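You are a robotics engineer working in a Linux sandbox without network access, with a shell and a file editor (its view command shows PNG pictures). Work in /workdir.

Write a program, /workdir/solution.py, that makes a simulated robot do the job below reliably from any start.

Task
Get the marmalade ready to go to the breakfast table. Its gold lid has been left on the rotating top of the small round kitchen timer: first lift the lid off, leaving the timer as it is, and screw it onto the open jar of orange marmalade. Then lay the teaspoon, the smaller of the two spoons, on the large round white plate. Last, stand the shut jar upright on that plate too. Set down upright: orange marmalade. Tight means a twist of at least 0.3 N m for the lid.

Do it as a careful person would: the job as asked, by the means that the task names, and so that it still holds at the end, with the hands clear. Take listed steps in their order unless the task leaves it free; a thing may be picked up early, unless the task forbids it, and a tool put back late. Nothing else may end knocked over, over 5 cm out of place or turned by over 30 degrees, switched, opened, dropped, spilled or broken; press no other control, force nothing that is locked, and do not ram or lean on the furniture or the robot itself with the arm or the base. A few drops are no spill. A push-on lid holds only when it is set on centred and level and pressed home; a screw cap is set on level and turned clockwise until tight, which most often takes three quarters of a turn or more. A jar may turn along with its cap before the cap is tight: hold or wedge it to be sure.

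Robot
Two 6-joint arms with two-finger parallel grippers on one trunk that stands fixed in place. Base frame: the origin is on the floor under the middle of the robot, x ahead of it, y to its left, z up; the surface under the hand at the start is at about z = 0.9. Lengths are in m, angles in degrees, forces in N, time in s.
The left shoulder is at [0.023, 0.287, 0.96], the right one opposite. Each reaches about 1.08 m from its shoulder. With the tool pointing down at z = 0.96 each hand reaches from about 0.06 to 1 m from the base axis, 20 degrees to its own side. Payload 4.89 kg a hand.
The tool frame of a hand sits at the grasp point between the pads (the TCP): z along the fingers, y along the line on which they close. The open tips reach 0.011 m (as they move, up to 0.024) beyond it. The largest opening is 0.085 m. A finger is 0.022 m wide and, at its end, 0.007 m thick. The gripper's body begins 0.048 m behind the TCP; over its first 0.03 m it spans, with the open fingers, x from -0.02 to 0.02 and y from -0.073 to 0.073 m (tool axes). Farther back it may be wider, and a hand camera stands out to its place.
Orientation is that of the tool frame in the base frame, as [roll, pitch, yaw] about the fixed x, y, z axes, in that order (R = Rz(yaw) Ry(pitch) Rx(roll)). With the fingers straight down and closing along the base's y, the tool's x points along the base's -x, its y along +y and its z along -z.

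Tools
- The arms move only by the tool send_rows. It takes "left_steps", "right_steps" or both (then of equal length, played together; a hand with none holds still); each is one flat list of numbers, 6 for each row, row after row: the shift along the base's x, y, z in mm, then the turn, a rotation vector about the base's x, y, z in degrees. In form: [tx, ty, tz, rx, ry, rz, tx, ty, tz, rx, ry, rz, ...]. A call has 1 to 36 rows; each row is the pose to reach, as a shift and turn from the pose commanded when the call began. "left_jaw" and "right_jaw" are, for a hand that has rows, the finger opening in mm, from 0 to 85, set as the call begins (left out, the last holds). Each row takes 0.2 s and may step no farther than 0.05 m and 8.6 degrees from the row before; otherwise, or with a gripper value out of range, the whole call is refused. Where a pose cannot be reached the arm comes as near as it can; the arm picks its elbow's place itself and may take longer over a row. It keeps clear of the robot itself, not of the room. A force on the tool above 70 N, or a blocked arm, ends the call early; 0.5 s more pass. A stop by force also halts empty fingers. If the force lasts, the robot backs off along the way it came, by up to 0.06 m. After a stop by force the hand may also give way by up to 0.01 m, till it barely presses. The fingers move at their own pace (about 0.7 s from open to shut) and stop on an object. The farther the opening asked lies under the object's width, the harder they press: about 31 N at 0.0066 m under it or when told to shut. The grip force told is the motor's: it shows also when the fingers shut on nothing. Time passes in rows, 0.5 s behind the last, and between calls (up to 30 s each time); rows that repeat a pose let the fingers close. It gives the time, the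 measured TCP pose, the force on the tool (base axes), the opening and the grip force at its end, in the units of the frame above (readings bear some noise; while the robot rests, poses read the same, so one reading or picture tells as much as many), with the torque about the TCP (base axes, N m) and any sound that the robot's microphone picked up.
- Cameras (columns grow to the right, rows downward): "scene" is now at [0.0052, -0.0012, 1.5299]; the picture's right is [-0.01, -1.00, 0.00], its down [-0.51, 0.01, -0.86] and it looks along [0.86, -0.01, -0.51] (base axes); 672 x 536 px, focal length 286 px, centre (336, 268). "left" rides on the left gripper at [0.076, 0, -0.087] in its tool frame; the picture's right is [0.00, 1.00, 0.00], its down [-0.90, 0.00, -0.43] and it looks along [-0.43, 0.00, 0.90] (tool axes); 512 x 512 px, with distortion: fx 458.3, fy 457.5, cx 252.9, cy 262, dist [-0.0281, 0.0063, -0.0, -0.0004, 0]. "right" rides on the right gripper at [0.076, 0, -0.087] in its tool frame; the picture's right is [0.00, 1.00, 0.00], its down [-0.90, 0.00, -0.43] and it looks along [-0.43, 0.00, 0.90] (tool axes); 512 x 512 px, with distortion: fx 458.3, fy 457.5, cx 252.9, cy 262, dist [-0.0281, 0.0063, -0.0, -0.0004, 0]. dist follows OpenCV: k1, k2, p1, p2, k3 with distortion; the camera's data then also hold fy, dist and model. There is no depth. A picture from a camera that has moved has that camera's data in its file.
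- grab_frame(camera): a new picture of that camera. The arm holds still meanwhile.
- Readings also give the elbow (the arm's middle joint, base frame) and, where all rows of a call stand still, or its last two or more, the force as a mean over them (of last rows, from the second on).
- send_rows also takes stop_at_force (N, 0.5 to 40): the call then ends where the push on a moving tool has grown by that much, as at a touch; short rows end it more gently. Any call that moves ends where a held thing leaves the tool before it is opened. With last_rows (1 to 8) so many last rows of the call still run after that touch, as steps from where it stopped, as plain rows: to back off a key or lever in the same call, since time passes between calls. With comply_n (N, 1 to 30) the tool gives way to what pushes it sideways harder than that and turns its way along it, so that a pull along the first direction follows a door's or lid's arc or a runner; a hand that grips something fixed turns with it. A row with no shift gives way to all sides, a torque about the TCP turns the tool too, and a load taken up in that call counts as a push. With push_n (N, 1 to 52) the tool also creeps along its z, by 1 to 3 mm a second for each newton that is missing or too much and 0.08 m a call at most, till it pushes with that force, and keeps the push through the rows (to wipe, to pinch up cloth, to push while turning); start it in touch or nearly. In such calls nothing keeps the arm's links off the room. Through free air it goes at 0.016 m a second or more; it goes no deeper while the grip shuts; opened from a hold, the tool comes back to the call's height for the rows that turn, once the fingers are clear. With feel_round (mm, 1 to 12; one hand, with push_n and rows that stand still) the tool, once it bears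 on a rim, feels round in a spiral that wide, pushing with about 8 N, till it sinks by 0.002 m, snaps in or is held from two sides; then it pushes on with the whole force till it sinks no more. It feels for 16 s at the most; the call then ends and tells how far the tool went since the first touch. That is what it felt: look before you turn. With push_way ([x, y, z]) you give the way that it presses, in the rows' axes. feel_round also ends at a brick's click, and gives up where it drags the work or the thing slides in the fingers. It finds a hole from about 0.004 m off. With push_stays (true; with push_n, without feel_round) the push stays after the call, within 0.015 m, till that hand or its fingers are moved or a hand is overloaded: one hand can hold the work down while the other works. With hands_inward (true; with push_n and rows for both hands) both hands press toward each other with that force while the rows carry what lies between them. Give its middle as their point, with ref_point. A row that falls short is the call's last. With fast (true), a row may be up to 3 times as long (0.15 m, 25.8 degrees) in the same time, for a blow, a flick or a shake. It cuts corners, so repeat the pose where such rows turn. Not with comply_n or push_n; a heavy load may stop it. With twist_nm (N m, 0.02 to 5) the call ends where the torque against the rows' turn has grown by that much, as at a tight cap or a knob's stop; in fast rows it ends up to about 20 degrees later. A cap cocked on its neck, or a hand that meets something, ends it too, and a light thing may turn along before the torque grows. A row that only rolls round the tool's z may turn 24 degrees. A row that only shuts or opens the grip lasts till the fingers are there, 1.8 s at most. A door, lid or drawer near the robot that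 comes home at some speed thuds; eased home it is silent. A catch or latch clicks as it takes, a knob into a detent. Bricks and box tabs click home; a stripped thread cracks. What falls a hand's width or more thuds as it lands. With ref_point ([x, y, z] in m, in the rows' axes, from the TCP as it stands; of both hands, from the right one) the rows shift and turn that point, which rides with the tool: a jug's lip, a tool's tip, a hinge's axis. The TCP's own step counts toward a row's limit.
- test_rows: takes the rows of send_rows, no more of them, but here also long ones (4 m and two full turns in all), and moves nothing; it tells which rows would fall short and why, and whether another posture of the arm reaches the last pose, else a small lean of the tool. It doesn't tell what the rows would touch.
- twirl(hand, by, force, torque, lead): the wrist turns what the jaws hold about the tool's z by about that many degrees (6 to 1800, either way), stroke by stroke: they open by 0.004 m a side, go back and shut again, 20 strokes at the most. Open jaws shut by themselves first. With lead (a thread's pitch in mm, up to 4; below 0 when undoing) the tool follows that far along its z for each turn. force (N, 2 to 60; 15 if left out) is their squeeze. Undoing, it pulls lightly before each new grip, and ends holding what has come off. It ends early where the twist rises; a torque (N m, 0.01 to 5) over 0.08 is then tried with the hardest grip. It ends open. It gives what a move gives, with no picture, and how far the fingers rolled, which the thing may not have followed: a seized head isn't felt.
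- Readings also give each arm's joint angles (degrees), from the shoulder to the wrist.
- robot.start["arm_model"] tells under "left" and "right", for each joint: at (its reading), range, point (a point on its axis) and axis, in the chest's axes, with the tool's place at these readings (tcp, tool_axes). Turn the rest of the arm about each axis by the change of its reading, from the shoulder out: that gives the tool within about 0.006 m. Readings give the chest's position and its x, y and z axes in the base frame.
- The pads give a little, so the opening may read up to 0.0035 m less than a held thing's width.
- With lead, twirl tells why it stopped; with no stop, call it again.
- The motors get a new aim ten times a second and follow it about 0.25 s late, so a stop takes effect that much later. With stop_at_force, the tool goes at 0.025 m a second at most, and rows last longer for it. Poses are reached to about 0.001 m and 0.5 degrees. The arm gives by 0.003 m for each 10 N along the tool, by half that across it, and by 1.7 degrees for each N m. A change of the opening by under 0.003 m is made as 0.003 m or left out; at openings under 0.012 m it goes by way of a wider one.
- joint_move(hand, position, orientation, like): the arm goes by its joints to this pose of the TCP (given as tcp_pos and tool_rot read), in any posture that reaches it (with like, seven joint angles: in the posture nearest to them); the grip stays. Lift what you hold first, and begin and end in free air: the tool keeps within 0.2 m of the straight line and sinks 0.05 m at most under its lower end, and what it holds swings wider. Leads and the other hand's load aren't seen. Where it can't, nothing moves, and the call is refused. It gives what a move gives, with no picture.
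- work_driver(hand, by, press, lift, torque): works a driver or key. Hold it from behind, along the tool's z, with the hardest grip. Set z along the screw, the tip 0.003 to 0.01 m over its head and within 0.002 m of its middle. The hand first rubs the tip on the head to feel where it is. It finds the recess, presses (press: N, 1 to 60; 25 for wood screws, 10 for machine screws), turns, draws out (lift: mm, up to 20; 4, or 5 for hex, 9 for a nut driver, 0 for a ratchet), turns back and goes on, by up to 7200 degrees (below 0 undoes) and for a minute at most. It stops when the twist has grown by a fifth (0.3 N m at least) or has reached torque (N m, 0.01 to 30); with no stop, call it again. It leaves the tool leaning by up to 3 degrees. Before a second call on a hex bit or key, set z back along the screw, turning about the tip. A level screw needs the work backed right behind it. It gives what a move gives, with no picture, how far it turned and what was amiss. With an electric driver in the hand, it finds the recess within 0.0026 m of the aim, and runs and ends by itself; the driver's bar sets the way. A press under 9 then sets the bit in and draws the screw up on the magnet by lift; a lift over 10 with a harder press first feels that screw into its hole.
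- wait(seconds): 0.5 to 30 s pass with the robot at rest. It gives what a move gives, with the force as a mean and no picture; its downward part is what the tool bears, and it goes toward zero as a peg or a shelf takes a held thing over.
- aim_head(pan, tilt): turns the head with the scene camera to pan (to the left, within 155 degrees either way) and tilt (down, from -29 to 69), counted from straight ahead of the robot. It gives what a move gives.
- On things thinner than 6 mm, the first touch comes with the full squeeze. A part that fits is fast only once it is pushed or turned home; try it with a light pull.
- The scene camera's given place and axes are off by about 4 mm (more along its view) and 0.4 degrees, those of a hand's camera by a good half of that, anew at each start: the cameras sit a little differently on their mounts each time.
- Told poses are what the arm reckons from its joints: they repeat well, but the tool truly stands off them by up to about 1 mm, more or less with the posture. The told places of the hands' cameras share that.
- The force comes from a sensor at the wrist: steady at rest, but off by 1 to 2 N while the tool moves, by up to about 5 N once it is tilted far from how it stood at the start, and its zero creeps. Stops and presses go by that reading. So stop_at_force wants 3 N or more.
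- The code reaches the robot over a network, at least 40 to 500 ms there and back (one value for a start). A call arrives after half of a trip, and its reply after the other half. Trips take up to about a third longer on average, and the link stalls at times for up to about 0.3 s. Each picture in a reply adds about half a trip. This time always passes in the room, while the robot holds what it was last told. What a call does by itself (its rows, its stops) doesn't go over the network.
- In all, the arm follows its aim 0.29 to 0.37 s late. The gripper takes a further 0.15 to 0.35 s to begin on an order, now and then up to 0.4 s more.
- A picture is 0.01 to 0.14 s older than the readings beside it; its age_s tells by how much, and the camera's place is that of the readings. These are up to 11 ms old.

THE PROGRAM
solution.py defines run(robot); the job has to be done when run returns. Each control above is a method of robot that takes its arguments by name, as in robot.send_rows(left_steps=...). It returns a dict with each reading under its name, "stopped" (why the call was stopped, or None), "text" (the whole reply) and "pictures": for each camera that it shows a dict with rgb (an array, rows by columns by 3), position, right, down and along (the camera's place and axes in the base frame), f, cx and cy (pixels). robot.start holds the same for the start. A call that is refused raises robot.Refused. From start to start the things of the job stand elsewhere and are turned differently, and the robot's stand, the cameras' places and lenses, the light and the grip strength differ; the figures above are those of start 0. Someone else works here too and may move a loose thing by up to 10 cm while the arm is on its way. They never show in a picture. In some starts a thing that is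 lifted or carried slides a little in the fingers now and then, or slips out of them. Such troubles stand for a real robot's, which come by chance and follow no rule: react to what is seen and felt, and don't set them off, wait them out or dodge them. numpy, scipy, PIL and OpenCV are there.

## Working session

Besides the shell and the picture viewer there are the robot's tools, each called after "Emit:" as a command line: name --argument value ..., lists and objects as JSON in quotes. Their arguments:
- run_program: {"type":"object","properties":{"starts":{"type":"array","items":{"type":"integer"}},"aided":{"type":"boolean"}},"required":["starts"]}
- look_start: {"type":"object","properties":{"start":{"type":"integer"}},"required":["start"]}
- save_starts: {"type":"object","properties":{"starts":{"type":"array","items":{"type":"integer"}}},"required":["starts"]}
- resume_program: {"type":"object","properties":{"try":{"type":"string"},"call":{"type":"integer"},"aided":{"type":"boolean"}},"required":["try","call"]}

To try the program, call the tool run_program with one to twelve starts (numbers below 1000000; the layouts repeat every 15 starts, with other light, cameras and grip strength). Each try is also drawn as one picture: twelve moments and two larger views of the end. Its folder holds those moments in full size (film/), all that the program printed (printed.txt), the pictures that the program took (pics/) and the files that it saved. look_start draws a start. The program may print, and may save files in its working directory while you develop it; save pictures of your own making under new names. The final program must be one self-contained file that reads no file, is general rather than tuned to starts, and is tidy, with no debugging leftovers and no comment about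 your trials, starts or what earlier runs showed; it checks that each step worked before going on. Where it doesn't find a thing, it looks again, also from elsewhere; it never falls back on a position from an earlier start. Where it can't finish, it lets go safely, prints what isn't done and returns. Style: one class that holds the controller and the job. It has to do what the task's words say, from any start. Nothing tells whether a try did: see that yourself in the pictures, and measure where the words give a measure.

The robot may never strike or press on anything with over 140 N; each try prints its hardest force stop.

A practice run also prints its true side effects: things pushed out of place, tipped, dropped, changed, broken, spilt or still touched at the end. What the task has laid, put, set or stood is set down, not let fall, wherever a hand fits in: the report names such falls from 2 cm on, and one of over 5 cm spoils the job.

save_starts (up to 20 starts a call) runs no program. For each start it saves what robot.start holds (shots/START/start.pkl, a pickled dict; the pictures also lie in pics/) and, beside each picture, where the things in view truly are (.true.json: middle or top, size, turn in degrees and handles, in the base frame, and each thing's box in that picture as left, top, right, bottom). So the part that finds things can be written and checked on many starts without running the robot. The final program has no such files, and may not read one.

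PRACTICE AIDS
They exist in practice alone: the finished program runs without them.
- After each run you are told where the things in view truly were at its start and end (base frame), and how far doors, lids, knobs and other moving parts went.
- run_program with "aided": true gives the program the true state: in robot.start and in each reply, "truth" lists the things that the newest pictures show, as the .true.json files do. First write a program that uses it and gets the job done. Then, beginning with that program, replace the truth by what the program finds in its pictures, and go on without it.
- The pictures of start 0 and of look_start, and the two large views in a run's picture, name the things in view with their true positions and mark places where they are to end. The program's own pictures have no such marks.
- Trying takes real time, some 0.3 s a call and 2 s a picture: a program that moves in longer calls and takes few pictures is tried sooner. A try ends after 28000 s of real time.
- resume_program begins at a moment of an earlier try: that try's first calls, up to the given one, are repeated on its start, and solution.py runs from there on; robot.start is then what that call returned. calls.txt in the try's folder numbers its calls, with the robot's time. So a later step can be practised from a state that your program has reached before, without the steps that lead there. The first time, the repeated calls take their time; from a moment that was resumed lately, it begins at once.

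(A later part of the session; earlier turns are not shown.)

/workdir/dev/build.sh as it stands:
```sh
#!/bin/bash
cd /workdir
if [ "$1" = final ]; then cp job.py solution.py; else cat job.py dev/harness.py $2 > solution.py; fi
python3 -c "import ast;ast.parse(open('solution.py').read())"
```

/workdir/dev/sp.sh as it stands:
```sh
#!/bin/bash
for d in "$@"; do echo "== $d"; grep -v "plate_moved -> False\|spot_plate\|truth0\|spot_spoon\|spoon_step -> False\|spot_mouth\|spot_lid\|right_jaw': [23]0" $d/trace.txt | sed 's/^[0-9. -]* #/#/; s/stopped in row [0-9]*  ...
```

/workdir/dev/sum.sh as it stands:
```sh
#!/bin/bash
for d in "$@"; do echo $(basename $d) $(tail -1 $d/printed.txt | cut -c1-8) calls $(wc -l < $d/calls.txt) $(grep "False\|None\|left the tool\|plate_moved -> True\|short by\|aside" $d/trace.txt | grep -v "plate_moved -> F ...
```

Emit:
run_program --starts '[193,196,198,199]' --aided true

```text
start 193: the program ran to its end; ended at 197 s after 83 calls; force stops 0; side effects: none; picture: runs/042_start193/film.png
truly, at the start (base frame, m): orange marmalade jar middle [0.51, 0.019, 0.951], turned 31.0 degrees; teaspoon middle [0.598, -0.178, 0.907], turned -168.0 degrees; dinner plate middle [0.8, 0.01, 0.912], turned -90.0 degrees; kitchen timer middle [0.65, 0.244, 0.917], turned -118.0 degrees; lid middle [0.65, 0.244, 0.964], turned -118.0 degrees; dial middle [0.65, 0.244, 0.948], turned to 0.0 degrees (shut 0.0, open 355.0); mug middle [0.79, -0.32, 0.947], turned -125.0 degrees; tumbler middle [0.65, -0.52, 0.946], turned -90.0 degrees; kettle switch middle [0.953, -0.276, 0.938], turned to 0.0 degrees (shut 0.0, open 14.0)
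truly, at the end (base frame, m): orange marmalade jar middle [0.51, 0.019, 0.951], turned 31.0 degrees; teaspoon middle [0.792, -0.016, 0.915], turned 144.0 degrees; dinner plate middle [0.815, 0.023, 0.912], turned -90.0 degrees; kitchen timer middle [0.65, 0.244, 0.917], turned -118.0 degrees; mug middle [0.79, -0.32, 0.947], turned -125.0 degrees; kettle lid middle [1.05, -0.224, 1.115], turned to -0.0 degrees (shut 0.0, open 82.0); lid middle [0.65, 0.244, 0.964], turned -118.0 degrees; dial middle [0.65, 0.244, 0.948], turned to 0.0 degrees (shut 0.0, open 355.0); kettle switch middle [0.953, -0.276, 0.938], turned to 0.0 degrees (shut 0.0, open 14.0); kettle middle [1.05, -0.252, 1.014], turned -90.0 degrees; cereal bowl middle [0.865, 0.265, 0.934], turned -90.0 degrees; teapot lid middle [1.081, 0.146, 1.029], turned -78.0 degrees; kettle base middle [1.05, -0.22, 0.911], turned -90.0 degrees
truly, parts that move: dial turns from 0 (shut) to 355 (open) degrees: 0 at the start, 0 to 0 on the way, 0 at the end; kettle switch turns from 0 (shut) to 14 (open) degrees: 0 at the start, 0 to 0 on the way, 0 at the end; cutlery drawer slides from 0 (shut) to 400 (open) mm: 0 at the start, 0 to 0 on the way, 0 at the end; kettle lid turns from 0 (shut) to 82 (open) degrees: -0 at the start, -0 to -0 on the way, -0 at the end; utensil drawer slides from 0 (shut) to 400 (open) mm: 0 at the start, 0 to 0 on the way, 0 at the end
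laid

start 196: the program ran to its end; ended at 219 s after 82 calls; force stops 0; side effects: none; picture: runs/042_start196/film.png
truly, at the start (base frame, m): orange marmalade jar middle [0.596, 0.056, 0.951], turned -51.0 degrees; teaspoon middle [0.609, -0.226, 0.907], turned -115.0 degrees; dinner plate middle [0.807, 0.04, 0.912], turned 90.0 degrees; kitchen timer middle [0.659, 0.302, 0.917], turned -100.0 degrees; lid middle [0.659, 0.302, 0.964], turned -100.0 degrees; dial middle [0.659, 0.302, 0.948], turned to 0.0 degrees (shut 0.0, open 355.0); mug middle [0.79, -0.27, 0.947], turned -125.0 degrees; cereal bowl middle [0.865, 0.315, 0.934], turned -90.0 degrees; tumbler middle [0.65, -0.47, 0.946], turned -90.0 degrees; spoon middle [0.805, 0.435, 0.909], turned -16.0 degrees; cutlery drawer middle [0.659, 0.25, 0.754], slid to 0.0 (shut 0.0, open 0.4)
truly, at the end (base frame, m): orange marmalade jar middle [0.596, 0.056, 0.951], turned -51.0 degrees; teaspoon middle [0.794, 0.018, 0.913], turned 146.0 degrees; dinner plate middle [0.818, 0.053, 0.912], turned 91.0 degrees; kitchen timer middle [0.659, 0.302, 0.917], turned -100.0 degrees; mug middle [0.79, -0.27, 0.947], turned -125.0 degrees; lid middle [0.659, 0.302, 0.964], turned -100.0 degrees; kettle lid middle [1.051, -0.174, 1.115], turned to -0.0 degrees (shut 0.0, open 82.0); dial middle [0.659, 0.302, 0.948], turned to 0.0 degrees (shut 0.0, open 355.0); kettle switch middle [0.953, -0.226, 0.938], turned to 0.0 degrees (shut 0.0, open 14.0); kettle middle [1.05, -0.202, 1.014], turned -90.0 degrees; kettle base middle [1.05, -0.17, 0.911], turned -90.0 degrees; cereal bowl middle [0.865, 0.315, 0.934], turned -90.0 degrees; teapot lid middle [1.081, 0.196, 1.029],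 turned -78.0 degrees
truly, parts that move: dial turns from 0 (shut) to 355 (open) degrees: 0 at the start, 0 to 0 on the way, 0 at the end; cutlery drawer slides from 0 (shut) to 400 (open) mm: 0 at the start, 0 to 0 on the way, 0 at the end; kettle lid turns from 0 (shut) to 82 (open) degrees: -0 at the start, -0 to -0 on the way, -0 at the end; kettle switch turns from 0 (shut) to 14 (open) degrees: 0 at the start, 0 to 0 on the way, 0 at the end; food cupboard door turns from 0 (shut) to 100 (open) degrees: 0 at the start, 0 to 0 on the way, 0 at the end
laid

start 198: the program ran to its end; ended at 202 s after 82 calls; force stops 0; side effects: none; picture: runs/042_start198/film.png
truly, at the start (base frame, m): orange marmalade jar middle [0.555, -0.029, 0.951], turned 153.0 degrees; teaspoon middle [0.597, -0.22, 0.907], turned 46.0 degrees; dinner plate middle [0.8, 0.01, 0.912], turned -90.0 degrees; kitchen timer middle [0.54, 0.231, 0.917], turned -23.0 degrees; lid middle [0.54, 0.231, 0.964], turned -23.0 degrees; dial middle [0.54, 0.231, 0.948], turned to 0.0 degrees (shut 0.0, open 355.0)
truly, at the end (base frame, m): orange marmalade jar middle [0.555, -0.029, 0.951], turned 153.0 degrees; teaspoon middle [0.789, -0.007, 0.913], turned -39.0 degrees; dinner plate middle [0.814, 0.021, 0.912], turned -90.0 degrees; kitchen timer middle [0.54, 0.231, 0.917], turned -23.0 degrees; lid middle [0.54, 0.231, 0.964], turned -23.0 degrees; dial middle [0.54, 0.231, 0.948], turned to 0.0 degrees (shut 0.0, open 355.0); mug middle [0.79, -0.32, 0.947], turned -125.0 degrees; kettle lid middle [1.051, -0.223, 1.115], turned to -0.0 degrees (shut 0.0, open 82.0); kettle switch middle [0.953, -0.275, 0.938], turned to 0.0 degrees (shut 0.0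, open 14.0); cereal bowl middle [0.865, 0.265, 0.934], turned -90.0 degrees; teapot lid middle [1.081, 0.146, 1.029], turned -78.0 degrees; kettle middle [1.05, -0.251, 1.014], turned -90.0 degrees
truly, parts that move: dial turns from 0 (shut) to 355 (open) degrees: 0 at the start, 0 to 0 on the way, 0 at the end; kettle lid turns from 0 (shut) to 82 (open) degrees: -0 at the start, -0 to -0 on the way, -0 at the end; kettle switch turns from 0 (shut) to 14 (open) degrees: 0 at the start, 0 to 0 on the way, 0 at the end; food cupboard door turns from 0 (shut) to 100 (open) degrees: 0 at the start, 0 to 0 on the way, 0 at the end; cutlery drawer slides from 0 (shut) to 400 (open) mm: 0 at the start, 0 to 0 on the way, 0 at the end; utensil drawer slides from 0 (shut) to 400 (open) mm: 0 at the start, 0 to 0 on the way, 0 at the end
laid

start 199: the program ran to its end; ended at 214 s after 83 calls; force stops 0; side effects: none; picture: runs/042_start199/film.png
truly, at the start (base frame, m): orange marmalade jar middle [0.594, -0.023, 0.951], turned 14.0 degrees; teaspoon middle [0.57, -0.265, 0.907], turned 134.0 degrees; dinner plate middle [0.85, -0.04, 0.912], turned -90.0 degrees; kitchen timer middle [0.675, 0.235, 0.917], turned 143.0 degrees; mug middle [0.84, -0.37, 0.947], turned -125.0 degrees; lid middle [0.675, 0.235, 0.964], turned 143.0 degrees; dial middle [0.675, 0.235, 0.948], turned to 0.0 degrees (shut 0.0, open 355.0); tumbler middle [0.7, -0.57, 0.946], turned -90.0 degrees
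truly, at the end (base frame, m): orange marmalade jar middle [0.594, -0.023, 0.951], turned 14.0 degrees; teaspoon middle [0.836, -0.057, 0.913], turned 139.0 degrees; dinner plate middle [0.865, -0.026, 0.912], turned -90.0 degrees; kitchen timer middle [0.675, 0.235, 0.917], turned 143.0 degrees; mug middle [0.84, -0.37, 0.947], turned -125.0 degrees; kettle lid middle [1.1, -0.274, 1.115], turned to -0.0 degrees (shut 0.0, open 82.0); lid middle [0.675, 0.235, 0.964], turned 143.0 degrees; kettle switch middle [1.003, -0.326, 0.938], turned to 0.0 degrees (shut 0.0, open 14.0); dial middle [0.675, 0.235, 0.948], turned to 0.0 degrees (shut 0.0, open 355.0); cereal bowl middle [0.915, 0.215, 0.934], turned -90.0 degrees; kettle middle [1.1, -0.302, 1.014], turned -90.0 degrees; teapot lid middle [1.131, 0.096, 1.029], turned -78.0 degrees
truly, parts that move: dial turns from 0 (shut) to 355 (open) degrees: 0 at the start, 0 to 0 on the way, 0 at the end; cutlery drawer slides from 0 (shut) to 400 (open) mm: 0 at the start, 0 to 0 on the way, 0 at the end; kettle lid turns from 0 (shut) to 82 (open) degrees: -0 at the start, -0 to -0 on the way, -0 at the end; kettle switch turns from 0 (shut) to 14 (open) degrees: 0 at the start, 0 to 0 on the way, 0 at the end; food cupboard door turns from 0 (shut) to 100 (open) degrees: 0 at the start, 0 to 0 on the way, 0 at the end; utensil drawer slides from 0 (shut) to 400 (open) mm: 0 at the start, 0 to 0 on the way, 0 at the end
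laid
```

```bash
cd /workdir && cp job.py dev/job_v10.py && dev/build.sh dev
```

```text
(no output)
```

Emit:
run_program --starts '[182,184,185,200,201,202,203,204,205,206,207,208]' --aided true

```text
start 182: the program ran to its end; ended at 468 s after 208 calls; force stops 0; side effects: none; picture: runs/043_start182/film.png
truly, at the start (base frame, m): orange marmalade jar middle [0.576, -0.028, 0.951], turned -76.0 degrees; teaspoon middle [0.632, -0.275, 0.907], turned -179.0 degrees; dinner plate middle [0.85, 0.01, 0.912], turned -90.0 degrees; kitchen timer middle [0.709, 0.227, 0.917], turned 62.0 degrees; lid middle [0.709, 0.227, 0.964], turned 62.0 degrees; dial middle [0.709, 0.227, 0.948], turned to 0.0 degrees (shut 0.0, open 355.0); cereal bowl middle [0.915, 0.265, 0.934], turned -90.0 degrees; spoon middle [0.855, 0.385, 0.909], turned -16.0 degrees; cutlery drawer middle [0.709, 0.2, 0.754], slid to 0.0 (shut 0.0, open 0.4)
truly, at the end (base frame, m): orange marmalade jar middle [0.875, 0.023, 0.958], turned -89.0 degrees; teaspoon middle [0.819, -0.022, 0.913], turned -47.0 degrees; dinner plate middle [0.85, 0.01, 0.912], turned -90.0 degrees; kitchen timer middle [0.709, 0.227, 0.917], turned 62.0 degrees; tumbler middle [0.7, -0.52, 0.946], turned -90.0 degrees; dial middle [0.709, 0.227, 0.948], turned to 0.0 degrees (shut 0.0, open 355.0)
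truly, parts that move: dial turns from 0 (shut) to 355 (open) degrees: 0 at the start, 0 to 0 on the way, 0 at the end; cutlery drawer slides from 0 (shut) to 400 (open) mm: 0 at the start, 0 to 0 on the way, 0 at the end; utensil drawer slides from 0 (shut) to 400 (open) mm: 0 at the start, 0 to 0 on the way, 0 at the end; kettle lid turns from 0 (shut) to 82 (open) degrees: -0 at the start, -0 to -0 on the way, -0 at the end; kettle switch turns from 0 (shut) to 14 (open) degrees: 0 at the start, 0 to 0 on the way, 0 at the end; food cupboard door turns from 0 (shut) to 100 (open) degrees: 0 at the start, 0 to 0 on the way, 0 at the end
Done: the jar is shut tight and stands on the plate beside the teaspoon.

start 184: the program ran to its end; ended at 630 s after 286 calls; force stops 0; side effects: none; picture: runs/043_start184/film.png
truly, at the start (base frame, m): orange marmalade jar middle [0.594, -0.023, 0.951], turned 14.0 degrees; teaspoon middle [0.57, -0.265, 0.907], turned 134.0 degrees; dinner plate middle [0.85, -0.04, 0.912], turned -90.0 degrees; kitchen timer middle [0.675, 0.235, 0.917], turned 143.0 degrees; lid middle [0.675, 0.235, 0.964], turned 143.0 degrees; dial middle [0.675, 0.235, 0.948], turned to 0.0 degrees (shut 0.0, open 355.0); mug middle [0.84, -0.37, 0.947], turned -125.0 degrees
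truly, at the end (base frame, m): orange marmalade jar middle [0.856, -0.015, 0.958], turned 5.0 degrees; teaspoon middle [0.839, -0.084, 0.913], turned 171.0 degrees; dinner plate middle [0.85, -0.04, 0.912], turned -90.0 degrees; kitchen timer middle [0.675, 0.235, 0.917], turned 143.0 degrees; tumbler middle [0.7, -0.57, 0.946], turned -90.0 degrees; dial middle [0.675, 0.235, 0.948], turned to 0.0 degrees (shut 0.0, open 355.0)
truly, parts that move: dial turns from 0 (shut) to 355 (open) degrees: 0 at the start, 0 to 0 on the way, 0 at the end; cutlery drawer slides from 0 (shut) to 400 (open) mm: 0 at the start, 0 to 0 on the way, 0 at the end; utensil drawer slides from 0 (shut) to 400 (open) mm: 0 at the start, 0 to 0 on the way, 0 at the end; kettle lid turns from 0 (shut) to 82 (open) degrees: -0 at the start, -0 to -0 on the way, -0 at the end; kettle switch turns from 0 (shut) to 14 (open) degrees: 0 at the start, 0 to 0 on the way, 0 at the end; food cupboard door turns from 0 (shut) to 100 (open) degrees: 0 at the start, 0 to 0 on the way, 0 at the end
Done: the jar is shut tight and stands on the plate beside the teaspoon.

start 185: the program ran to its end; ended at 499 s after 213 calls; force stops 0; side effects: none; picture: runs/043_start185/film.png
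truly, at the start (base frame, m): orange marmalade jar middle [0.484, -0.084, 0.951], turned -122.0 degrees; teaspoon middle [0.566, -0.103, 0.907], turned -90.0 degrees; dinner plate middle [0.75, -0.04, 0.912], turned -90.0 degrees; kitchen timer middle [0.493, 0.117, 0.917], turned -146.0 degrees; lid middle [0.493, 0.117, 0.964], turned -146.0 degrees; dial middle [0.493, 0.117, 0.948], turned to 0.0 degrees (shut 0.0, open 355.0); cereal bowl middle [0.815, 0.215, 0.934], turned -90.0 degrees; mug middle [0.74, -0.37, 0.947], turned -125.0 degrees; spoon middle [0.755, 0.335, 0.909], turned -16.0 degrees; tumbler middle [0.6, -0.57, 0.946], turned -90.0 degrees; cutlery drawer middle [0.609, 0.15, 0.754], slid to 0.0 (shut 0.0, open 0.4)
truly, at the end (base frame, m): orange marmalade jar middle [0.772, -0.021, 0.958], turned -122.0 degrees; teaspoon middle [0.722, -0.07, 0.913], turned 139.0 degrees; dinner plate middle [0.75, -0.04, 0.912], turned -90.0 degrees; kitchen timer middle [0.493, 0.117, 0.917], turned -146.0 degrees; tumbler middle [0.6, -0.57, 0.946], turned -90.0 degrees; mug middle [0.74, -0.37, 0.947], turned -125.0 degrees; milk pan middle [0.76, 0.62, 0.949], turned 90.0 degrees; dish brush middle [0.73, -0.6, 0.92], turned -82.0 degrees; dial middle [0.493, 0.117, 0.948], turned to 0.1 degrees (shut 0.0, open 355.0)
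truly, parts that move: dial turns from 0 (shut) to 355 (open) degrees: 0 at the start, 0 to 0.1 on the way, 0.1 at the end; cutlery drawer slides from 0 (shut) to 400 (open) mm: 0 at the start, 0 to 0 on the way, 0 at the end; utensil drawer slides from 0 (shut) to 400 (open) mm: 0 at the start, 0 to 0 on the way, 0 at the end; kettle lid turns from 0 (shut) to 82 (open) degrees: -0 at the start, -0 to -0 on the way, -0 at the end; kettle switch turns from 0 (shut) to 14 (open) degrees: 0 at the start, 0 to 0 on the way, 0 at the end
Done: the jar is shut tight and stands on the plate beside the teaspoon.

start 200: the program ran to its end; ended at 393 s after 189 calls; force stops 0; side effects: none; picture: runs/043_start200/film.png
truly, at the start (base frame, m): orange marmalade jar middle [0.484, -0.084, 0.951], turned -122.0 degrees; teaspoon middle [0.566, -0.103, 0.907], turned -90.0 degrees; dinner plate middle [0.75, -0.04, 0.912], turned -90.0 degrees; kitchen timer middle [0.493, 0.117, 0.917], turned -146.0 degrees; lid middle [0.493, 0.117, 0.964], turned -146.0 degrees; mug middle [0.74, -0.37, 0.947], turned -125.0 degrees; dial middle [0.493, 0.117, 0.948], turned to 0.0 degrees (shut 0.0, open 355.0); tumbler middle [0.6, -0.57, 0.946], turned -90.0 degrees; kettle switch middle [0.903, -0.326, 0.938], turned to 0.0 degrees (shut 0.0, open 14.0); dish brush middle [0.73, -0.6, 0.92], turned -82.0 degrees
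truly, at the end (base frame, m): orange marmalade jar middle [0.772, -0.021, 0.958], turned -121.0 degrees; teaspoon middle [0.727, -0.077, 0.915], turned 144.0 degrees; dinner plate middle [0.75, -0.04, 0.912], turned -90.0 degrees; kitchen timer middle [0.492, 0.117, 0.917], turned -146.0 degrees; tumbler middle [0.6, -0.57, 0.946], turned -90.0 degrees; mug middle [0.74, -0.37, 0.947], turned -125.0 degrees; milk pan middle [0.76, 0.62, 0.949], turned 90.0 degrees; dish brush middle [0.73, -0.6, 0.92], turned -82.0 degrees; dial middle [0.492, 0.117, 0.948], turned to 0.1 degrees (shut 0.0, open 355.0)
truly, parts that move: dial turns from 0 (shut) to 355 (open) degrees: 0 at the start, 0 to 0.1 on the way, 0.1 at the end; kettle switch turns from 0 (shut) to 14 (open) degrees: 0 at the start, 0 to 0 on the way, 0 at the end; cutlery drawer slides from 0 (shut) to 400 (open) mm: 0 at the start, 0 to 0 on the way, 0 at the end; utensil drawer slides from 0 (shut) to 400 (open) mm: 0 at the start, 0 to 0 on the way, 0 at the end; kettle lid turns from 0 (shut) to 82 (open) degrees: -0 at the start, -0 to -0 on the way, -0 at the end
Done: the jar is shut tight and stands on the plate beside the teaspoon.

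start 201: the program ran to its end; ended at 401 s after 164 calls; force stops 0; side effects: none; picture: runs/043_start201/film.png
truly, at the start (base frame, m): orange marmalade jar middle [0.572, 0.012, 0.951], turned -131.0 degrees; teaspoon middle [0.646, -0.27, 0.907], turned 118.0 degrees; dinner plate middle [0.85, 0.01, 0.912], turned -90.0 degrees; kitchen timer middle [0.719, 0.273, 0.917], turned -65.0 degrees; lid middle [0.719, 0.273, 0.964], turned -65.0 degrees; dial middle [0.719, 0.273, 0.948], turned to 0.0 degrees (shut 0.0, open 355.0); mug middle [0.84, -0.32, 0.947], turned -125.0 degrees; tumbler middle [0.7, -0.52, 0.946], turned -90.0 degrees
truly, at the end (base frame, m): orange marmalade jar middle [0.868, 0.033, 0.958], turned -130.0 degrees; teaspoon middle [0.824, -0.023, 0.913], turned 143.0 degrees; dinner plate middle [0.85, 0.01, 0.912], turned -90.0 degrees; kitchen timer middle [0.719, 0.273, 0.917], turned -64.0 degrees; tumbler middle [0.7, -0.52, 0.946], turned -90.0 degrees; dial middle [0.719, 0.273, 0.948], turned to 0.0 degrees (shut 0.0, open 355.0)
truly, parts that move: dial turns from 0 (shut) to 355 (open) degrees: 0 at the start, 0 to 0 on the way, 0 at the end; cutlery drawer slides from 0 (shut) to 400 (open) mm: 0 at the start, 0 to 0 on the way, 0 at the end; utensil drawer slides from 0 (shut) to 400 (open) mm: 0 at the start, 0 to 0 on the way, 0 at the end; kettle lid turns from 0 (shut) to 82 (open) degrees: -0 at the start, -0 to -0 on the way, -0 at the end; kettle switch turns from 0 (shut) to 14 (open) degrees: 0 at the start, 0 to 0 on the way, 0 at the end; food cupboard door turns from 0 (shut) to 100 (open) degrees: 0 at the start, 0 to 0 on the way, 0 at the end
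Done: the jar is shut tight and stands on the plate beside the teaspoon.

start 202: the program ran to its end; ended at 394 s after 162 calls; force stops 0; side effects: none; picture: runs/043_start202/film.png
truly, at the start (base frame, m): orange marmalade jar middle [0.471, 0.079, 0.951], turned 73.0 degrees; teaspoon middle [0.481, -0.085, 0.907], turned 40.0 degrees; dinner plate middle [0.717, -0.017, 0.912], turned 87.0 degrees; kitchen timer middle [0.609, 0.324, 0.917], turned 60.0 degrees; lid middle [0.609, 0.324, 0.964], turned 60.0 degrees; dial middle [0.609, 0.324, 0.948], turned to 0.0 degrees (shut 0.0, open 355.0); cereal bowl middle [0.815, 0.315, 0.934], turned -90.0 degrees; spoon middle [0.755, 0.435, 0.909], turned -16.0 degrees; mug middle [0.74, -0.27, 0.947], turned -125.0 degrees; cutlery drawer middle [0.609, 0.25, 0.754], slid to 0.0 (shut 0.0, open 0.4)
truly, at the end (base frame, m): orange marmalade jar middle [0.734, 0.003, 0.958], turned 72.0 degrees; teaspoon middle [0.69, -0.048, 0.913], turned -42.0 degrees; dinner plate middle [0.717, -0.017, 0.912], turned 87.0 degrees; kitchen timer middle [0.609, 0.324, 0.917], turned 61.0 degrees; tumbler middle [0.6, -0.47, 0.946], turned -90.0 degrees; dial middle [0.609, 0.324, 0.948], turned to 0.0 degrees (shut 0.0, open 355.0); dish brush middle [0.73, -0.5, 0.92], turned -82.0 degrees; spoon middle [0.755, 0.435, 0.909], turned -16.0 degrees; mug middle [0.74, -0.27, 0.947], turned -125.0 degrees; milk pan middle [0.76, 0.72, 0.949], turned 90.0 degrees
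truly, parts that move: dial turns from 0 (shut) to 355 (open) degrees: 0 at the start, 0 to 0 on the way, 0 at the end; cutlery drawer slides from 0 (shut) to 400 (open) mm: 0 at the start, 0 to 0 on the way, 0 at the end; utensil drawer slides from 0 (shut) to 400 (open) mm: 0 at the start, 0 to 0 on the way, 0 at the end; kettle lid turns from 0 (shut) to 82 (open) degrees: -0 at the start, -0 to -0 on the way, -0 at the end; kettle switch turns from 0 (shut) to 14 (open) degrees: 0 at the start, 0 to 0 on the way, 0 at the end
Done: the jar is shut tight and stands on the plate beside the teaspoon.

start 203: the program ran to its end; ended at 408 s after 164 calls; force stops 0; side effects: none; picture: runs/043_start203/film.png
truly, at the start (base frame, m): orange marmalade jar middle [0.585, 0.029, 0.951], turned -118.0 degrees; teaspoon middle [0.697, -0.206, 0.907], turned 119.0 degrees; dinner plate middle [0.85, 0.06, 0.912], turned -90.0 degrees; kitchen timer middle [0.756, 0.274, 0.917], turned 95.0 degrees; lid middle [0.756, 0.274, 0.964], turned 95.0 degrees; dial middle [0.756, 0.274, 0.948], turned to 0.0 degrees (shut 0.0, open 355.0)
truly, at the end (base frame, m): orange marmalade jar middle [0.869, 0.083, 0.958], turned -119.0 degrees; teaspoon middle [0.828, 0.025, 0.915], turned 143.0 degrees; dinner plate middle [0.85, 0.06, 0.912], turned -90.0 degrees; kitchen timer middle [0.757, 0.274, 0.917], turned 95.0 degrees; tumbler middle [0.7, -0.47, 0.946], turned -90.0 degrees; dial middle [0.757, 0.274, 0.948], turned to 0.1 degrees (shut 0.0, open 355.0)
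truly, parts that move: dial turns from 0 (shut) to 355 (open) degrees: 0 at the start, 0 to 0.1 on the way, 0.1 at the end; cutlery drawer slides from 0 (shut) to 400 (open) mm: 0 at the start, 0 to 0 on the way, 0 at the end; kettle switch turns from 0 (shut) to 14 (open) degrees: 0 at the start, 0 to 0 on the way, 0 at the end; utensil drawer slides from 0 (shut) to 400 (open) mm: 0 at the start, 0 to 0 on the way, 0 at the end; kettle lid turns from 0 (shut) to 82 (open) degrees: -0 at the start, -0 to -0 on the way, -0 at the end
Done: the jar is shut tight and stands on the plate beside the teaspoon.

start 204: the program ran to its end; ended at 361 s after 162 calls; force stops 0; side effects: none; picture: runs/043_start204/film.png
truly, at the start (base frame, m): orange marmalade jar middle [0.545, 0.013, 0.951], turned -72.0 degrees; teaspoon middle [0.538, -0.17, 0.907], turned -80.0 degrees; dinner plate middle [0.788, -0.048, 0.912], turned 5.0 degrees; kitchen timer middle [0.68, 0.225, 0.917], turned 75.0 degrees; lid middle [0.68, 0.225, 0.964], turned 75.0 degrees; dial middle [0.68, 0.225, 0.948], turned to 0.0 degrees (shut 0.0, open 355.0); mug middle [0.79, -0.32, 0.947], turned -125.0 degrees; tumbler middle [0.65, -0.52, 0.946], turned -90.0 degrees
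truly, at the end (base frame, m): orange marmalade jar middle [0.81, -0.028, 0.958], turned -71.0 degrees; teaspoon middle [0.758, -0.075, 0.913], turned -48.0 degrees; dinner plate middle [0.788, -0.048, 0.912], turned 5.0 degrees; kitchen timer middle [0.68, 0.225, 0.917], turned 75.0 degrees; tumbler middle [0.65, -0.52, 0.946], turned -90.0 degrees; dial middle [0.68, 0.225, 0.948], turned to 0.0 degrees (shut 0.0, open 355.0); dish brush middle [0.78, -0.55, 0.92], turned -82.0 degrees
truly, parts that move: dial turns from 0 (shut) to 355 (open) degrees: 0 at the start, 0 to 0 on the way, 0 at the end; cutlery drawer slides from 0 (shut) to 400 (open) mm: 0 at the start, 0 to 0 on the way, 0 at the end; utensil drawer slides from 0 (shut) to 400 (open) mm: 0 at the start, 0 to 0 on the way, 0 at the end; kettle lid turns from 0 (shut) to 82 (open) degrees: -0 at the start, -0 to -0 on the way, -0 at the end; kettle switch turns from 0 (shut) to 14 (open) degrees: 0 at the start, 0 to 0 on the way, 0 at the end; food cupboard door turns from 0 (shut) to 100 (open) degrees: 0 at the start, 0 to 0 on the way, 0 at the end
Done: the jar is shut tight and stands on the plate beside the teaspoon.

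start 205: the program ran to its end; ended at 365 s after 163 calls; force stops 0; side effects: none; picture: runs/043_start205/film.png
truly, at the start (base frame, m): orange marmalade jar middle [0.499, 0.128, 0.951], turned 5.0 degrees; teaspoon middle [0.45, -0.196, 0.907], turned -68.0 degrees; dinner plate middle [0.75, 0.06, 0.912], turned -90.0 degrees; kitchen timer middle [0.44, 0.299, 0.917], turned -82.0 degrees; lid middle [0.44, 0.299, 0.964], turned -82.0 degrees; dial middle [0.44, 0.299, 0.948], turned to 0.0 degrees (shut 0.0, open 355.0); spoon middle [0.755, 0.435, 0.909], turned -16.0 degrees; cereal bowl middle [0.815, 0.315, 0.934], turned -90.0 degrees; fork middle [0.775, 0.525, 0.911], turned 18.0 degrees; milk pan middle [0.76, 0.72, 0.949], turned 90.0 degrees; cutlery drawer middle [0.609, 0.25, 0.754], slid to 0.0 (shut 0.0, open 0.4); used juice glass middle [0.96, 0.49, 0.946], turned -90.0 degrees
truly, at the end (base frame, m): orange marmalade jar middle [0.778, 0.081, 0.958], turned 4.0 degrees; teaspoon middle [0.724, 0.03, 0.913], turned -41.0 degrees; dinner plate middle [0.75, 0.06, 0.912], turned -90.0 degrees; kitchen timer middle [0.44, 0.299, 0.917], turned -82.0 degrees; dial middle [0.44, 0.299, 0.948], turned to 0.0 degrees (shut 0.0, open 355.0); tumbler middle [0.6, -0.47, 0.946], turned -90.0 degrees; dish brush middle [0.73, -0.5, 0.92], turned -82.0 degrees; spoon middle [0.755, 0.435, 0.909], turned -16.0 degrees; milk pan middle [0.76, 0.72, 0.949], turned 90.0 degrees; mug middle [0.74, -0.27, 0.947], turned -125.0 degrees
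truly, parts that move: dial turns from 0 (shut) to 355 (open) degrees: 0 at the start, 0 to 0 on the way, 0 at the end; cutlery drawer slides from 0 (shut) to 400 (open) mm: 0 at the start, 0 to 0 on the way, 0 at the end; utensil drawer slides from 0 (shut) to 400 (open) mm: 0 at the start, 0 to 0 on the way, 0 at the end; kettle lid turns from 0 (shut) to 82 (open) degrees: -0 at the start, -0 to -0 on the way, -0 at the end; kettle switch turns from 0 (shut) to 14 (open) degrees: 0 at the start, 0 to 0 on the way, 0 at the end; food cupboard door turns from 0 (shut) to 100 (open) degrees: 0 at the start, 0 to 0 on the way, 0 at the end
Done: the jar is shut tight and stands on the plate beside the teaspoon.

start 206: the program ran to its end; ended at 406 s after 163 calls; force stops 0; side effects: none; picture: runs/043_start206/film.png
truly, at the start (base frame, m): orange marmalade jar middle [0.577, 0.009, 0.951], turned -8.0 degrees; teaspoon middle [0.556, -0.243, 0.907], turned 75.0 degrees; dinner plate middle [0.8, 0.01, 0.912], turned -90.0 degrees; kitchen timer middle [0.493, 0.21, 0.917], turned -141.0 degrees; lid middle [0.493, 0.21, 0.964], turned -141.0 degrees; dial middle [0.493, 0.21, 0.948], turned to 0.0 degrees (shut 0.0, open 355.0); cereal bowl middle [0.865, 0.265, 0.934], turned -90.0 degrees; cutlery drawer middle [0.659, 0.2, 0.754], slid to 0.0 (shut 0.0, open 0.4); spoon middle [0.805, 0.385, 0.909], turned -16.0 degrees
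truly, at the end (base frame, m): orange marmalade jar middle [0.817, 0.032, 0.958], turned -8.0 degrees; teaspoon middle [0.773, -0.026, 0.913], turned -41.0 degrees; dinner plate middle [0.8, 0.01, 0.912], turned -90.0 degrees; kitchen timer middle [0.493, 0.21, 0.917], turned -141.0 degrees; tumbler middle [0.65, -0.52, 0.946], turned -90.0 degrees; dial middle [0.493, 0.21, 0.948], turned to 0.0 degrees (shut 0.0, open 355.0); dish brush middle [0.78, -0.55, 0.92], turned -82.0 degrees
truly, parts that move: dial turns from 0 (shut) to 355 (open) degrees: 0 at the start, 0 to 0 on the way, 0 at the end; cutlery drawer slides from 0 (shut) to 400 (open) mm: 0 at the start, 0 to 0 on the way, 0 at the end; kettle switch turns from 0 (shut) to 14 (open) degrees: 0 at the start, 0 to 0 on the way, 0 at the end; utensil drawer slides from 0 (shut) to 400 (open) mm: 0 at the start, 0 to 0 on the way, 0 at the end; kettle lid turns from 0 (shut) to 82 (open) degrees: -0 at the start, -0 to -0 on the way, -0 at the end; food cupboard door turns from 0 (shut) to 100 (open) degrees: 0 at the start, 0 to 0 on the way, 0 at the end
Done: the jar is shut tight and stands on the plate beside the teaspoon.

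start 207: the program ran to its end; ended at 356 s after 164 calls; force stops 0; side effects: none; picture: runs/043_start207/film.png
truly, at the start (base frame, m): orange marmalade jar middle [0.576, 0.048, 0.951], turned -15.0 degrees; teaspoon middle [0.796, -0.164, 0.907], turned 8.0 degrees; dinner plate middle [0.852, 0.021, 0.912], turned 91.0 degrees; kitchen timer middle [0.619, 0.174, 0.917], turned 120.0 degrees; lid middle [0.619, 0.174, 0.964], turned 120.0 degrees; dial middle [0.619, 0.174, 0.948], turned to 0.0 degrees (shut 0.0, open 355.0); tumbler middle [0.7, -0.52, 0.946], turned -90.0 degrees; mug middle [0.84, -0.32, 0.947], turned -125.0 degrees
truly, at the end (base frame, m): orange marmalade jar middle [0.872, 0.038, 0.958], turned -15.0 degrees; teaspoon middle [0.822, -0.017, 0.915], turned 141.0 degrees; dinner plate middle [0.852, 0.021, 0.912], turned 91.0 degrees; kitchen timer middle [0.619, 0.174, 0.917], turned 120.0 degrees; tumbler middle [0.7, -0.52, 0.946], turned -90.0 degrees; dial middle [0.619, 0.174, 0.948], turned to 0.0 degrees (shut 0.0, open 355.0)
truly, parts that move: dial turns from 0 (shut) to 355 (open) degrees: 0 at the start, 0 to 0 on the way, 0 at the end; cutlery drawer slides from 0 (shut) to 400 (open) mm: 0 at the start, 0 to 0 on the way, 0 at the end; utensil drawer slides from 0 (shut) to 400 (open) mm: 0 at the start, 0 to 0 on the way, 0 at the end; kettle lid turns from 0 (shut) to 82 (open) degrees: -0 at the start, -0 to -0 on the way, -0 at the end; kettle switch turns from 0 (shut) to 14 (open) degrees: 0 at the start, 0 to 0 on the way, 0 at the end
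Done: the jar is shut tight and stands on the plate beside the teaspoon.

start 208: the program ran to its end; ended at 361 s after 162 calls; force stops 0; side effects: none; picture: runs/043_start208/film.png
truly, at the start (base frame, m): orange marmalade jar middle [0.51, 0.019, 0.951], turned 31.0 degrees; teaspoon middle [0.598, -0.178, 0.907], turned -168.0 degrees; dinner plate middle [0.8, 0.01, 0.912], turned -90.0 degrees; kitchen timer middle [0.65, 0.244, 0.917], turned -118.0 degrees; lid middle [0.65, 0.244, 0.964], turned -118.0 degrees; dial middle [0.65, 0.244, 0.948], turned to 0.0 degrees (shut 0.0, open 355.0); mug middle [0.79, -0.32, 0.947], turned -125.0 degrees; cereal bowl middle [0.865, 0.265, 0.934], turned -90.0 degrees; cutlery drawer middle [0.659, 0.2, 0.754], slid to 0.0 (shut 0.0, open 0.4); spoon middle [0.805, 0.385, 0.909], turned -16.0 degrees; tumbler middle [0.65, -0.52, 0.946], turned -90.0 degrees
truly, at the end (base frame, m): orange marmalade jar middle [0.823, 0.031, 0.958], turned 30.0 degrees; teaspoon middle [0.778, -0.024, 0.914], turned 142.0 degrees; dinner plate middle [0.8, 0.01, 0.912], turned -90.0 degrees; kitchen timer middle [0.649, 0.244, 0.917], turned -118.0 degrees; tumbler middle [0.65, -0.52, 0.946], turned -90.0 degrees; dial middle [0.649, 0.244, 0.948], turned to 0.0 degrees (shut 0.0, open 355.0); dish brush middle [0.78, -0.55, 0.92], turned -82.0 degrees
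truly, parts that move: dial turns from 0 (shut) to 355 (open) degrees: 0 at the start, 0 to 0 on the way, 0 at the end; cutlery drawer slides from 0 (shut) to 400 (open) mm: 0 at the start, 0 to 0 on the way, 0 at the end; utensil drawer slides from 0 (shut) to 400 (open) mm: 0 at the start, 0 to 0 on the way, 0 at the end; kettle lid turns from 0 (shut) to 82 (open) degrees: -0 at the start, -0 to -0 on the way, -0 at the end; kettle switch turns from 0 (shut) to 14 (open) degrees: 0 at the start, 0 to 0 on the way, 0 at the end
Done: the jar is shut tight and stands on the plate beside the teaspoon.
```

```bash
cd /workdir && dev/sum.sh runs/043_*; dev/sp.sh runs/043_start184 | grep -v "spoon_step\|jar_spot\|push_n\|pinpoint\|still_there" | cut -c1-110 | sed -n '/tighten_lid/,$p' | head -90
```

```text
043_start182 Done: th calls 208 pick_spoon#96 spoon_step#96 spoon_step#124 jar_slid#156 SLIPx set_on_plate#157 carry_jar#157 jar_step#157 jar_slid#182 jar_step#188 SHORTx
043_start184 Done: th calls 286 spoon_step#105 jar_slid#137 SLIPx set_on_plate#138 carry_jar#138 jar_step#138 bring_jar_back#161 jar_step#161 jar_slid#188 SLIPx set_on_plate#189 carry_jar#189 jar_step#189 SLIPx bring_jar_back#210 jar_step#210 bring_jar_back#233 jar_step#233 jar_slid#260 jar_step#266 SHORTx
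043_start185 Done: th calls 213 spot_spoon#91 spot_spoon#93 move_jar_aside#116 pick_spoon#116 spoon_step#116 pick_spoon#130 spoon_step#130 spoon_step#157 jar_slid#189 jar_step#195
043_start200 Done: th calls 189 move_jar_aside#110 pick_spoon#110 spoon_step#110 spoon_step#133 jar_slid#165 jar_step#171
043_start201 Done: th calls 164 spoon_step#106 jar_slid#138 jar_step#144 SHORTx
043_start202 Done: th calls 162 spoon_step#106 jar_slid#138 jar_step#144
043_start203 Done: th calls 164 spoon_step#106 jar_slid#138 jar_step#144 SHORTx
043_start204 Done: th calls 162 spoon_step#106 jar_slid#138 jar_step#144
043_start205 Done: th calls 163 spoon_step#107 jar_slid#139 jar_step#145
043_start206 Done: th calls 163 spoon_step#107 jar_slid#139 jar_step#145
043_start207 Done: th calls 164 spoon_step#106 jar_slid#138 jar_step#144 SHORTx
043_start208 Done: th calls 162 spoon_step#106 jar_slid#138 jar_step#144
#75 pic18 tighten_lid -> True
#77 t148.6 right {'right_jaw': 85} tcp [0.5941, -0.025, 0.938] w 0.0853  
#87 pic22 FS 1.9205,[0.5769, -0.2664],134.0000
#89 pic23 FS 1.4941,[0.568, -0.2626],134.0000
#91 pic24 FS 1.4950,[0.571, -0.2623],134.0000
#94 t201.1 right {'saf': 4} tcp [0.5769, -0.2678, 0.9235] w 0.0295 STOP  TOUCH 
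T [0.572, -0.263, 0.907] yaw 135.0 tilt 9
#97 t204.3 right {'right_jaw': 0} tcp [0.5771, -0.2678, 0.9244] w 0.0067  
#97 pic25 pick_spoon -> True
T [0.572, -0.263, 0.949] yaw 135.0 tilt 9
T [0.702, -0.165, 0.949] yaw -138.0 tilt 8
T [0.81, -0.077, 0.949] yaw -138.0 tilt 8
T [0.816, -0.075, 0.949] yaw 137.0 tilt 8
T [0.816, -0.074, 0.915] yaw 137.0 tilt 8
#103 t228.7 right {'saf': 3} tcp [0.821, -0.0786, 0.9324] w 0.0067 STOP  TOUCH 
T [0.818, -0.072, 0.913] yaw 140.0 tilt 18
#105 pic27 set_on_plate -> True
#114 pic31 FS 1.8350,[0.817, -0.0674],140.0000
#121 pic35 fit_jar -> ([0.594, -0.0241, 1.0067],[0.015, -0.0332, 0.9993],1.588766)
#127 pic38 fit_jar -> ([0.5934, -0.0243, 1.0065],[-0.0064, -0.0336, 0.9994],1.4980832)
#127 pic38 find_jar -> ([0.5934, -0.0237, 1.0065],[0.0, 0.0, 1.0])
#129 pic39 FS 1.8515,[0.8182, -0.0708],139.0000
#133 t286.1 left {'left_jaw': 61} tcp [0.5893, -0.0231, 0.9699] w 0.0693  
#133 pic40 pick_jar -> True
truth orange marmalade jar [0.594, -0.022, 0.989] yaw 15.0 tilt 0
truth lid [0.594, -0.022, 1.037] yaw -118.0 tilt 0
#135 pic41 lift_jar -> True
truth orange marmalade jar [0.657, -0.022, 0.989] yaw 15.0 tilt 0
truth lid [0.657, -0.022, 1.037] yaw -118.0 tilt 0
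#137 pic42 jar_slid -> False
truth orange marmalade jar [0.806, -0.022, 0.962] yaw 22.0 tilt 14
T [0.828, -0.081, 0.913] yaw 157.0 tilt 18
truth lid [0.818, -0.021, 1.009] yaw -110.0 tilt 14
#138 t299.7 left {'saf': 6} tcp [0.8006, -0.022, 1.0101] w 0.062 STOP  the held thing left the tool 
#138 pic42 set_on_plate -> False
#138 pic42 carry_jar -> False
#138 pic42 jar_step -> False
truth orange marmalade jar [0.801, -0.026, 0.961] yaw 21.0 tilt 9
truth lid [0.808, -0.028, 1.008] yaw -112.0 tilt 9
#139 t301.3 left {'left_jaw': 85} tcp [0.8005, -0.0222, 1.0101] w 0.0848  
#147 pic46 fit_jar -> ([0.8087, -0.0282, 1.0152],[0.1732, -0.0464, 0.9838],1.8619225)
#153 pic49 fit_jar -> ([0.809, -0.0288, 1.0142],[0.171, -0.0475, 0.9841],1.7305884)
#153 pic49 find_jar -> ([0.809, -0.0288, 1.0142],[0.171, -0.0475, 0.9841])
#157 t338.8 left {'left_jaw': 61} tcp [0.8002, -0.0271, 0.9862] w 0.0715  
truth orange marmalade jar [0.801, -0.026, 0.995] yaw 22.0 tilt 9
truth lid [0.808, -0.027, 1.043] yaw -112.0 tilt 9
#158 pic49 lift_jar -> True
truth orange marmalade jar [0.624, -0.024, 0.995] yaw 22.0 tilt 8
truth lid [0.631, -0.025, 1.043] yaw -112.0 tilt 8
truth orange marmalade jar [0.594, -0.023, 0.996] yaw 22.0 tilt 8
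truth lid [0.601, -0.024, 1.043] yaw -112.0 tilt 8
truth orange marmalade jar [0.598, -0.024, 0.985] yaw 21.0 tilt 2
truth lid [0.597, -0.023, 1.033] yaw -112.0 tilt 2
#161 pic49 bring_jar_back -> None
#161 pic49 jar_step -> False
truth orange marmalade jar [0.599, -0.024, 0.952] yaw 21.0 tilt 1
truth lid [0.598, -0.024, 1.0] yaw -112.0 tilt 1
#162 t358.2 left {'saf': 7} tcp [0.594, -0.0242, 0.9768] w 0.0715 STOP  TOUCH 
#163 t359.5 left {'left_jaw': 85} tcp [0.5929, -0.0244, 0.9769] w 0.0853  
#172 pic53 fit_jar -> ([0.5993, -0.0254, 1.0073],[-0.0027, -0.0376, 0.9993],1.5260386)
#178 pic56 fit_jar -> ([0.5993, -0.0261, 1.0061],[-0.0157, -0.0481, 0.9987],1.4697558)
#178 pic56 find_jar -> ([0.5989, -0.0251, 1.0065],[0.0, 0.0, 1.0])
#180 pic57 FS 1.7360,[0.8288, -0.0836],155.0000
#184 t402.3 left {'left_jaw': 61} tcp [0.5946, -0.0253, 0.9733] w 0.0707  
#184 pic58 pick_jar -> True
truth orange marmalade jar [0.6, -0.024, 0.989] yaw 21.0 tilt 0
truth lid [0.6, -0.024, 1.037] yaw -112.0 tilt 0
#186 pic59 lift_jar -> True
truth orange marmalade jar [0.651, -0.023, 0.989] yaw 21.0 tilt 0
truth lid [0.651, -0.023, 1.037] yaw -112.0 tilt 0
#188 pic60 jar_slid -> False
truth orange marmalade jar [0.807, -0.027, 0.958] yaw 15.0 tilt 0
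T [0.839, -0.084, 0.913] yaw 171.0 tilt 2
truth lid [0.807, -0.027, 1.006] yaw -118.0 tilt 0
#189 t413.8 left {'saf': 6} tcp [0.7622, -0.0221, 1.011] w 0.0612 STOP  the held thing left the tool 
#189 pic60 set_on_plate -> False
#189 pic60 carry_jar -> False
#189 pic60 jar_step -> False
#190 t415.1 left {'left_jaw': 85} tcp [0.7621, -0.0222, 1.0111] w 0.0853  
#198 pic64 fit_jar -> ([0.8066, -0.0271, 1.0129],[0.0175, -0.0116, 0.9998],1.6523814)
#204 pic67 fit_jar -> ([0.8072, -0.0279, 1.0119],[-0.0006, -0.0248, 0.9997],1.5540242)
#204 pic67 find_jar -> ([0.8072, -0.0279, 1.0119],[-0.0006, -0.0248, 0.9997])
#208 t453.2 left {'left_jaw': 61} tcp [0.8029, -0.0272, 0.9828] w 0.0695  
truth orange marmalade jar [0.808, -0.026, 0.991] yaw 15.0 tilt 0
truth lid [0.808, -0.026, 1.039] yaw -118.0 tilt 0
#209 pic67 lift_jar -> True
truth orange marmalade jar [0.802, -0.026, 0.96] yaw 2.0 tilt 6
truth lid [0.806, -0.028, 1.008] yaw -131.0 tilt 6
#210 t457.9 left {'saf': 6} tcp [0.7642, -0.0266, 1.0167] w 0.0605 STOP  the held thing left the tool 
#210 pic67 bring_jar_back -> None
```

```bash
cd /workdir && for s in 201 203 207; do grep -B2 -A1 "short" runs/043_start$s/trace.txt | cut -c1-420; done; python3 -m pyflakes job.py 2>&1 | head; wc -l job.py
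```

```text
#151 pic47 plate_moved -> False
#153 pic48 fit_jar -> ([0.8695, 0.0323, 1.0072],[-0.0071, 0.0095, 0.9999],1.471291)
    #158 t377.5 left {'left_jaw': 85} tcp [0.8082, 0.0794, 1.1732] w 0.0852 F [0.1, -0.1, 0.4] Mz 0.0  ['left hand out of reach, approached as far as the arm can: row 7 (row 7: joint 3 at its end (1 is at the shoulder); short by 0.003 m and 3.0 degrees)']
#161 pic51 fit_jar -> ([0.8675, 0.0328, 1.0103],[0.0023, -0.0094, 1.0],1.4272242)
#151 pic47 plate_moved -> False
#153 pic48 fit_jar -> ([0.8684, 0.0832, 1.014],[-0.0065, -0.0103, 0.9999],1.5425988)
    #158 t385.4 left {'left_jaw': 85} tcp [0.8075, 0.11, 1.1751] w 0.0851 F [0.2, 0.1, 0.2] Mz 0.01  ['left hand out of reach, approached as far as the arm can: row 10 (row 10: joint 3 at its end (1 is at the shoulder); short by 0.003 m and 4.0 degrees)']
#161 pic51 fit_jar -> ([0.8688, 0.0831, 1.0127],[-0.0149, -0.0078, 0.9999],1.4585174)
#151 pic47 plate_moved -> False
#153 pic48 fit_jar -> ([0.8711, 0.0367, 1.012],[0.0213, -0.0033, 0.9998],1.5135336)
    #158 t334.9 left {'left_jaw': 85} tcp [0.8091, 0.0832, 1.1732] w 0.0849 F [0.1, 0.6, -0.2] Mz -0.02  ['left hand out of reach, approached as far as the arm can: row 7 (row 7: joint 3 at its end (1 is at the shoulder); short by 0.003 m and 3.0 degrees)']
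#161 pic51 fit_jar -> ([0.8714, 0.0365, 1.0118],[0.0251, -0.0079, 0.9997],1.4935039)
python3.13: No module named pyflakes
1029 job.py
```

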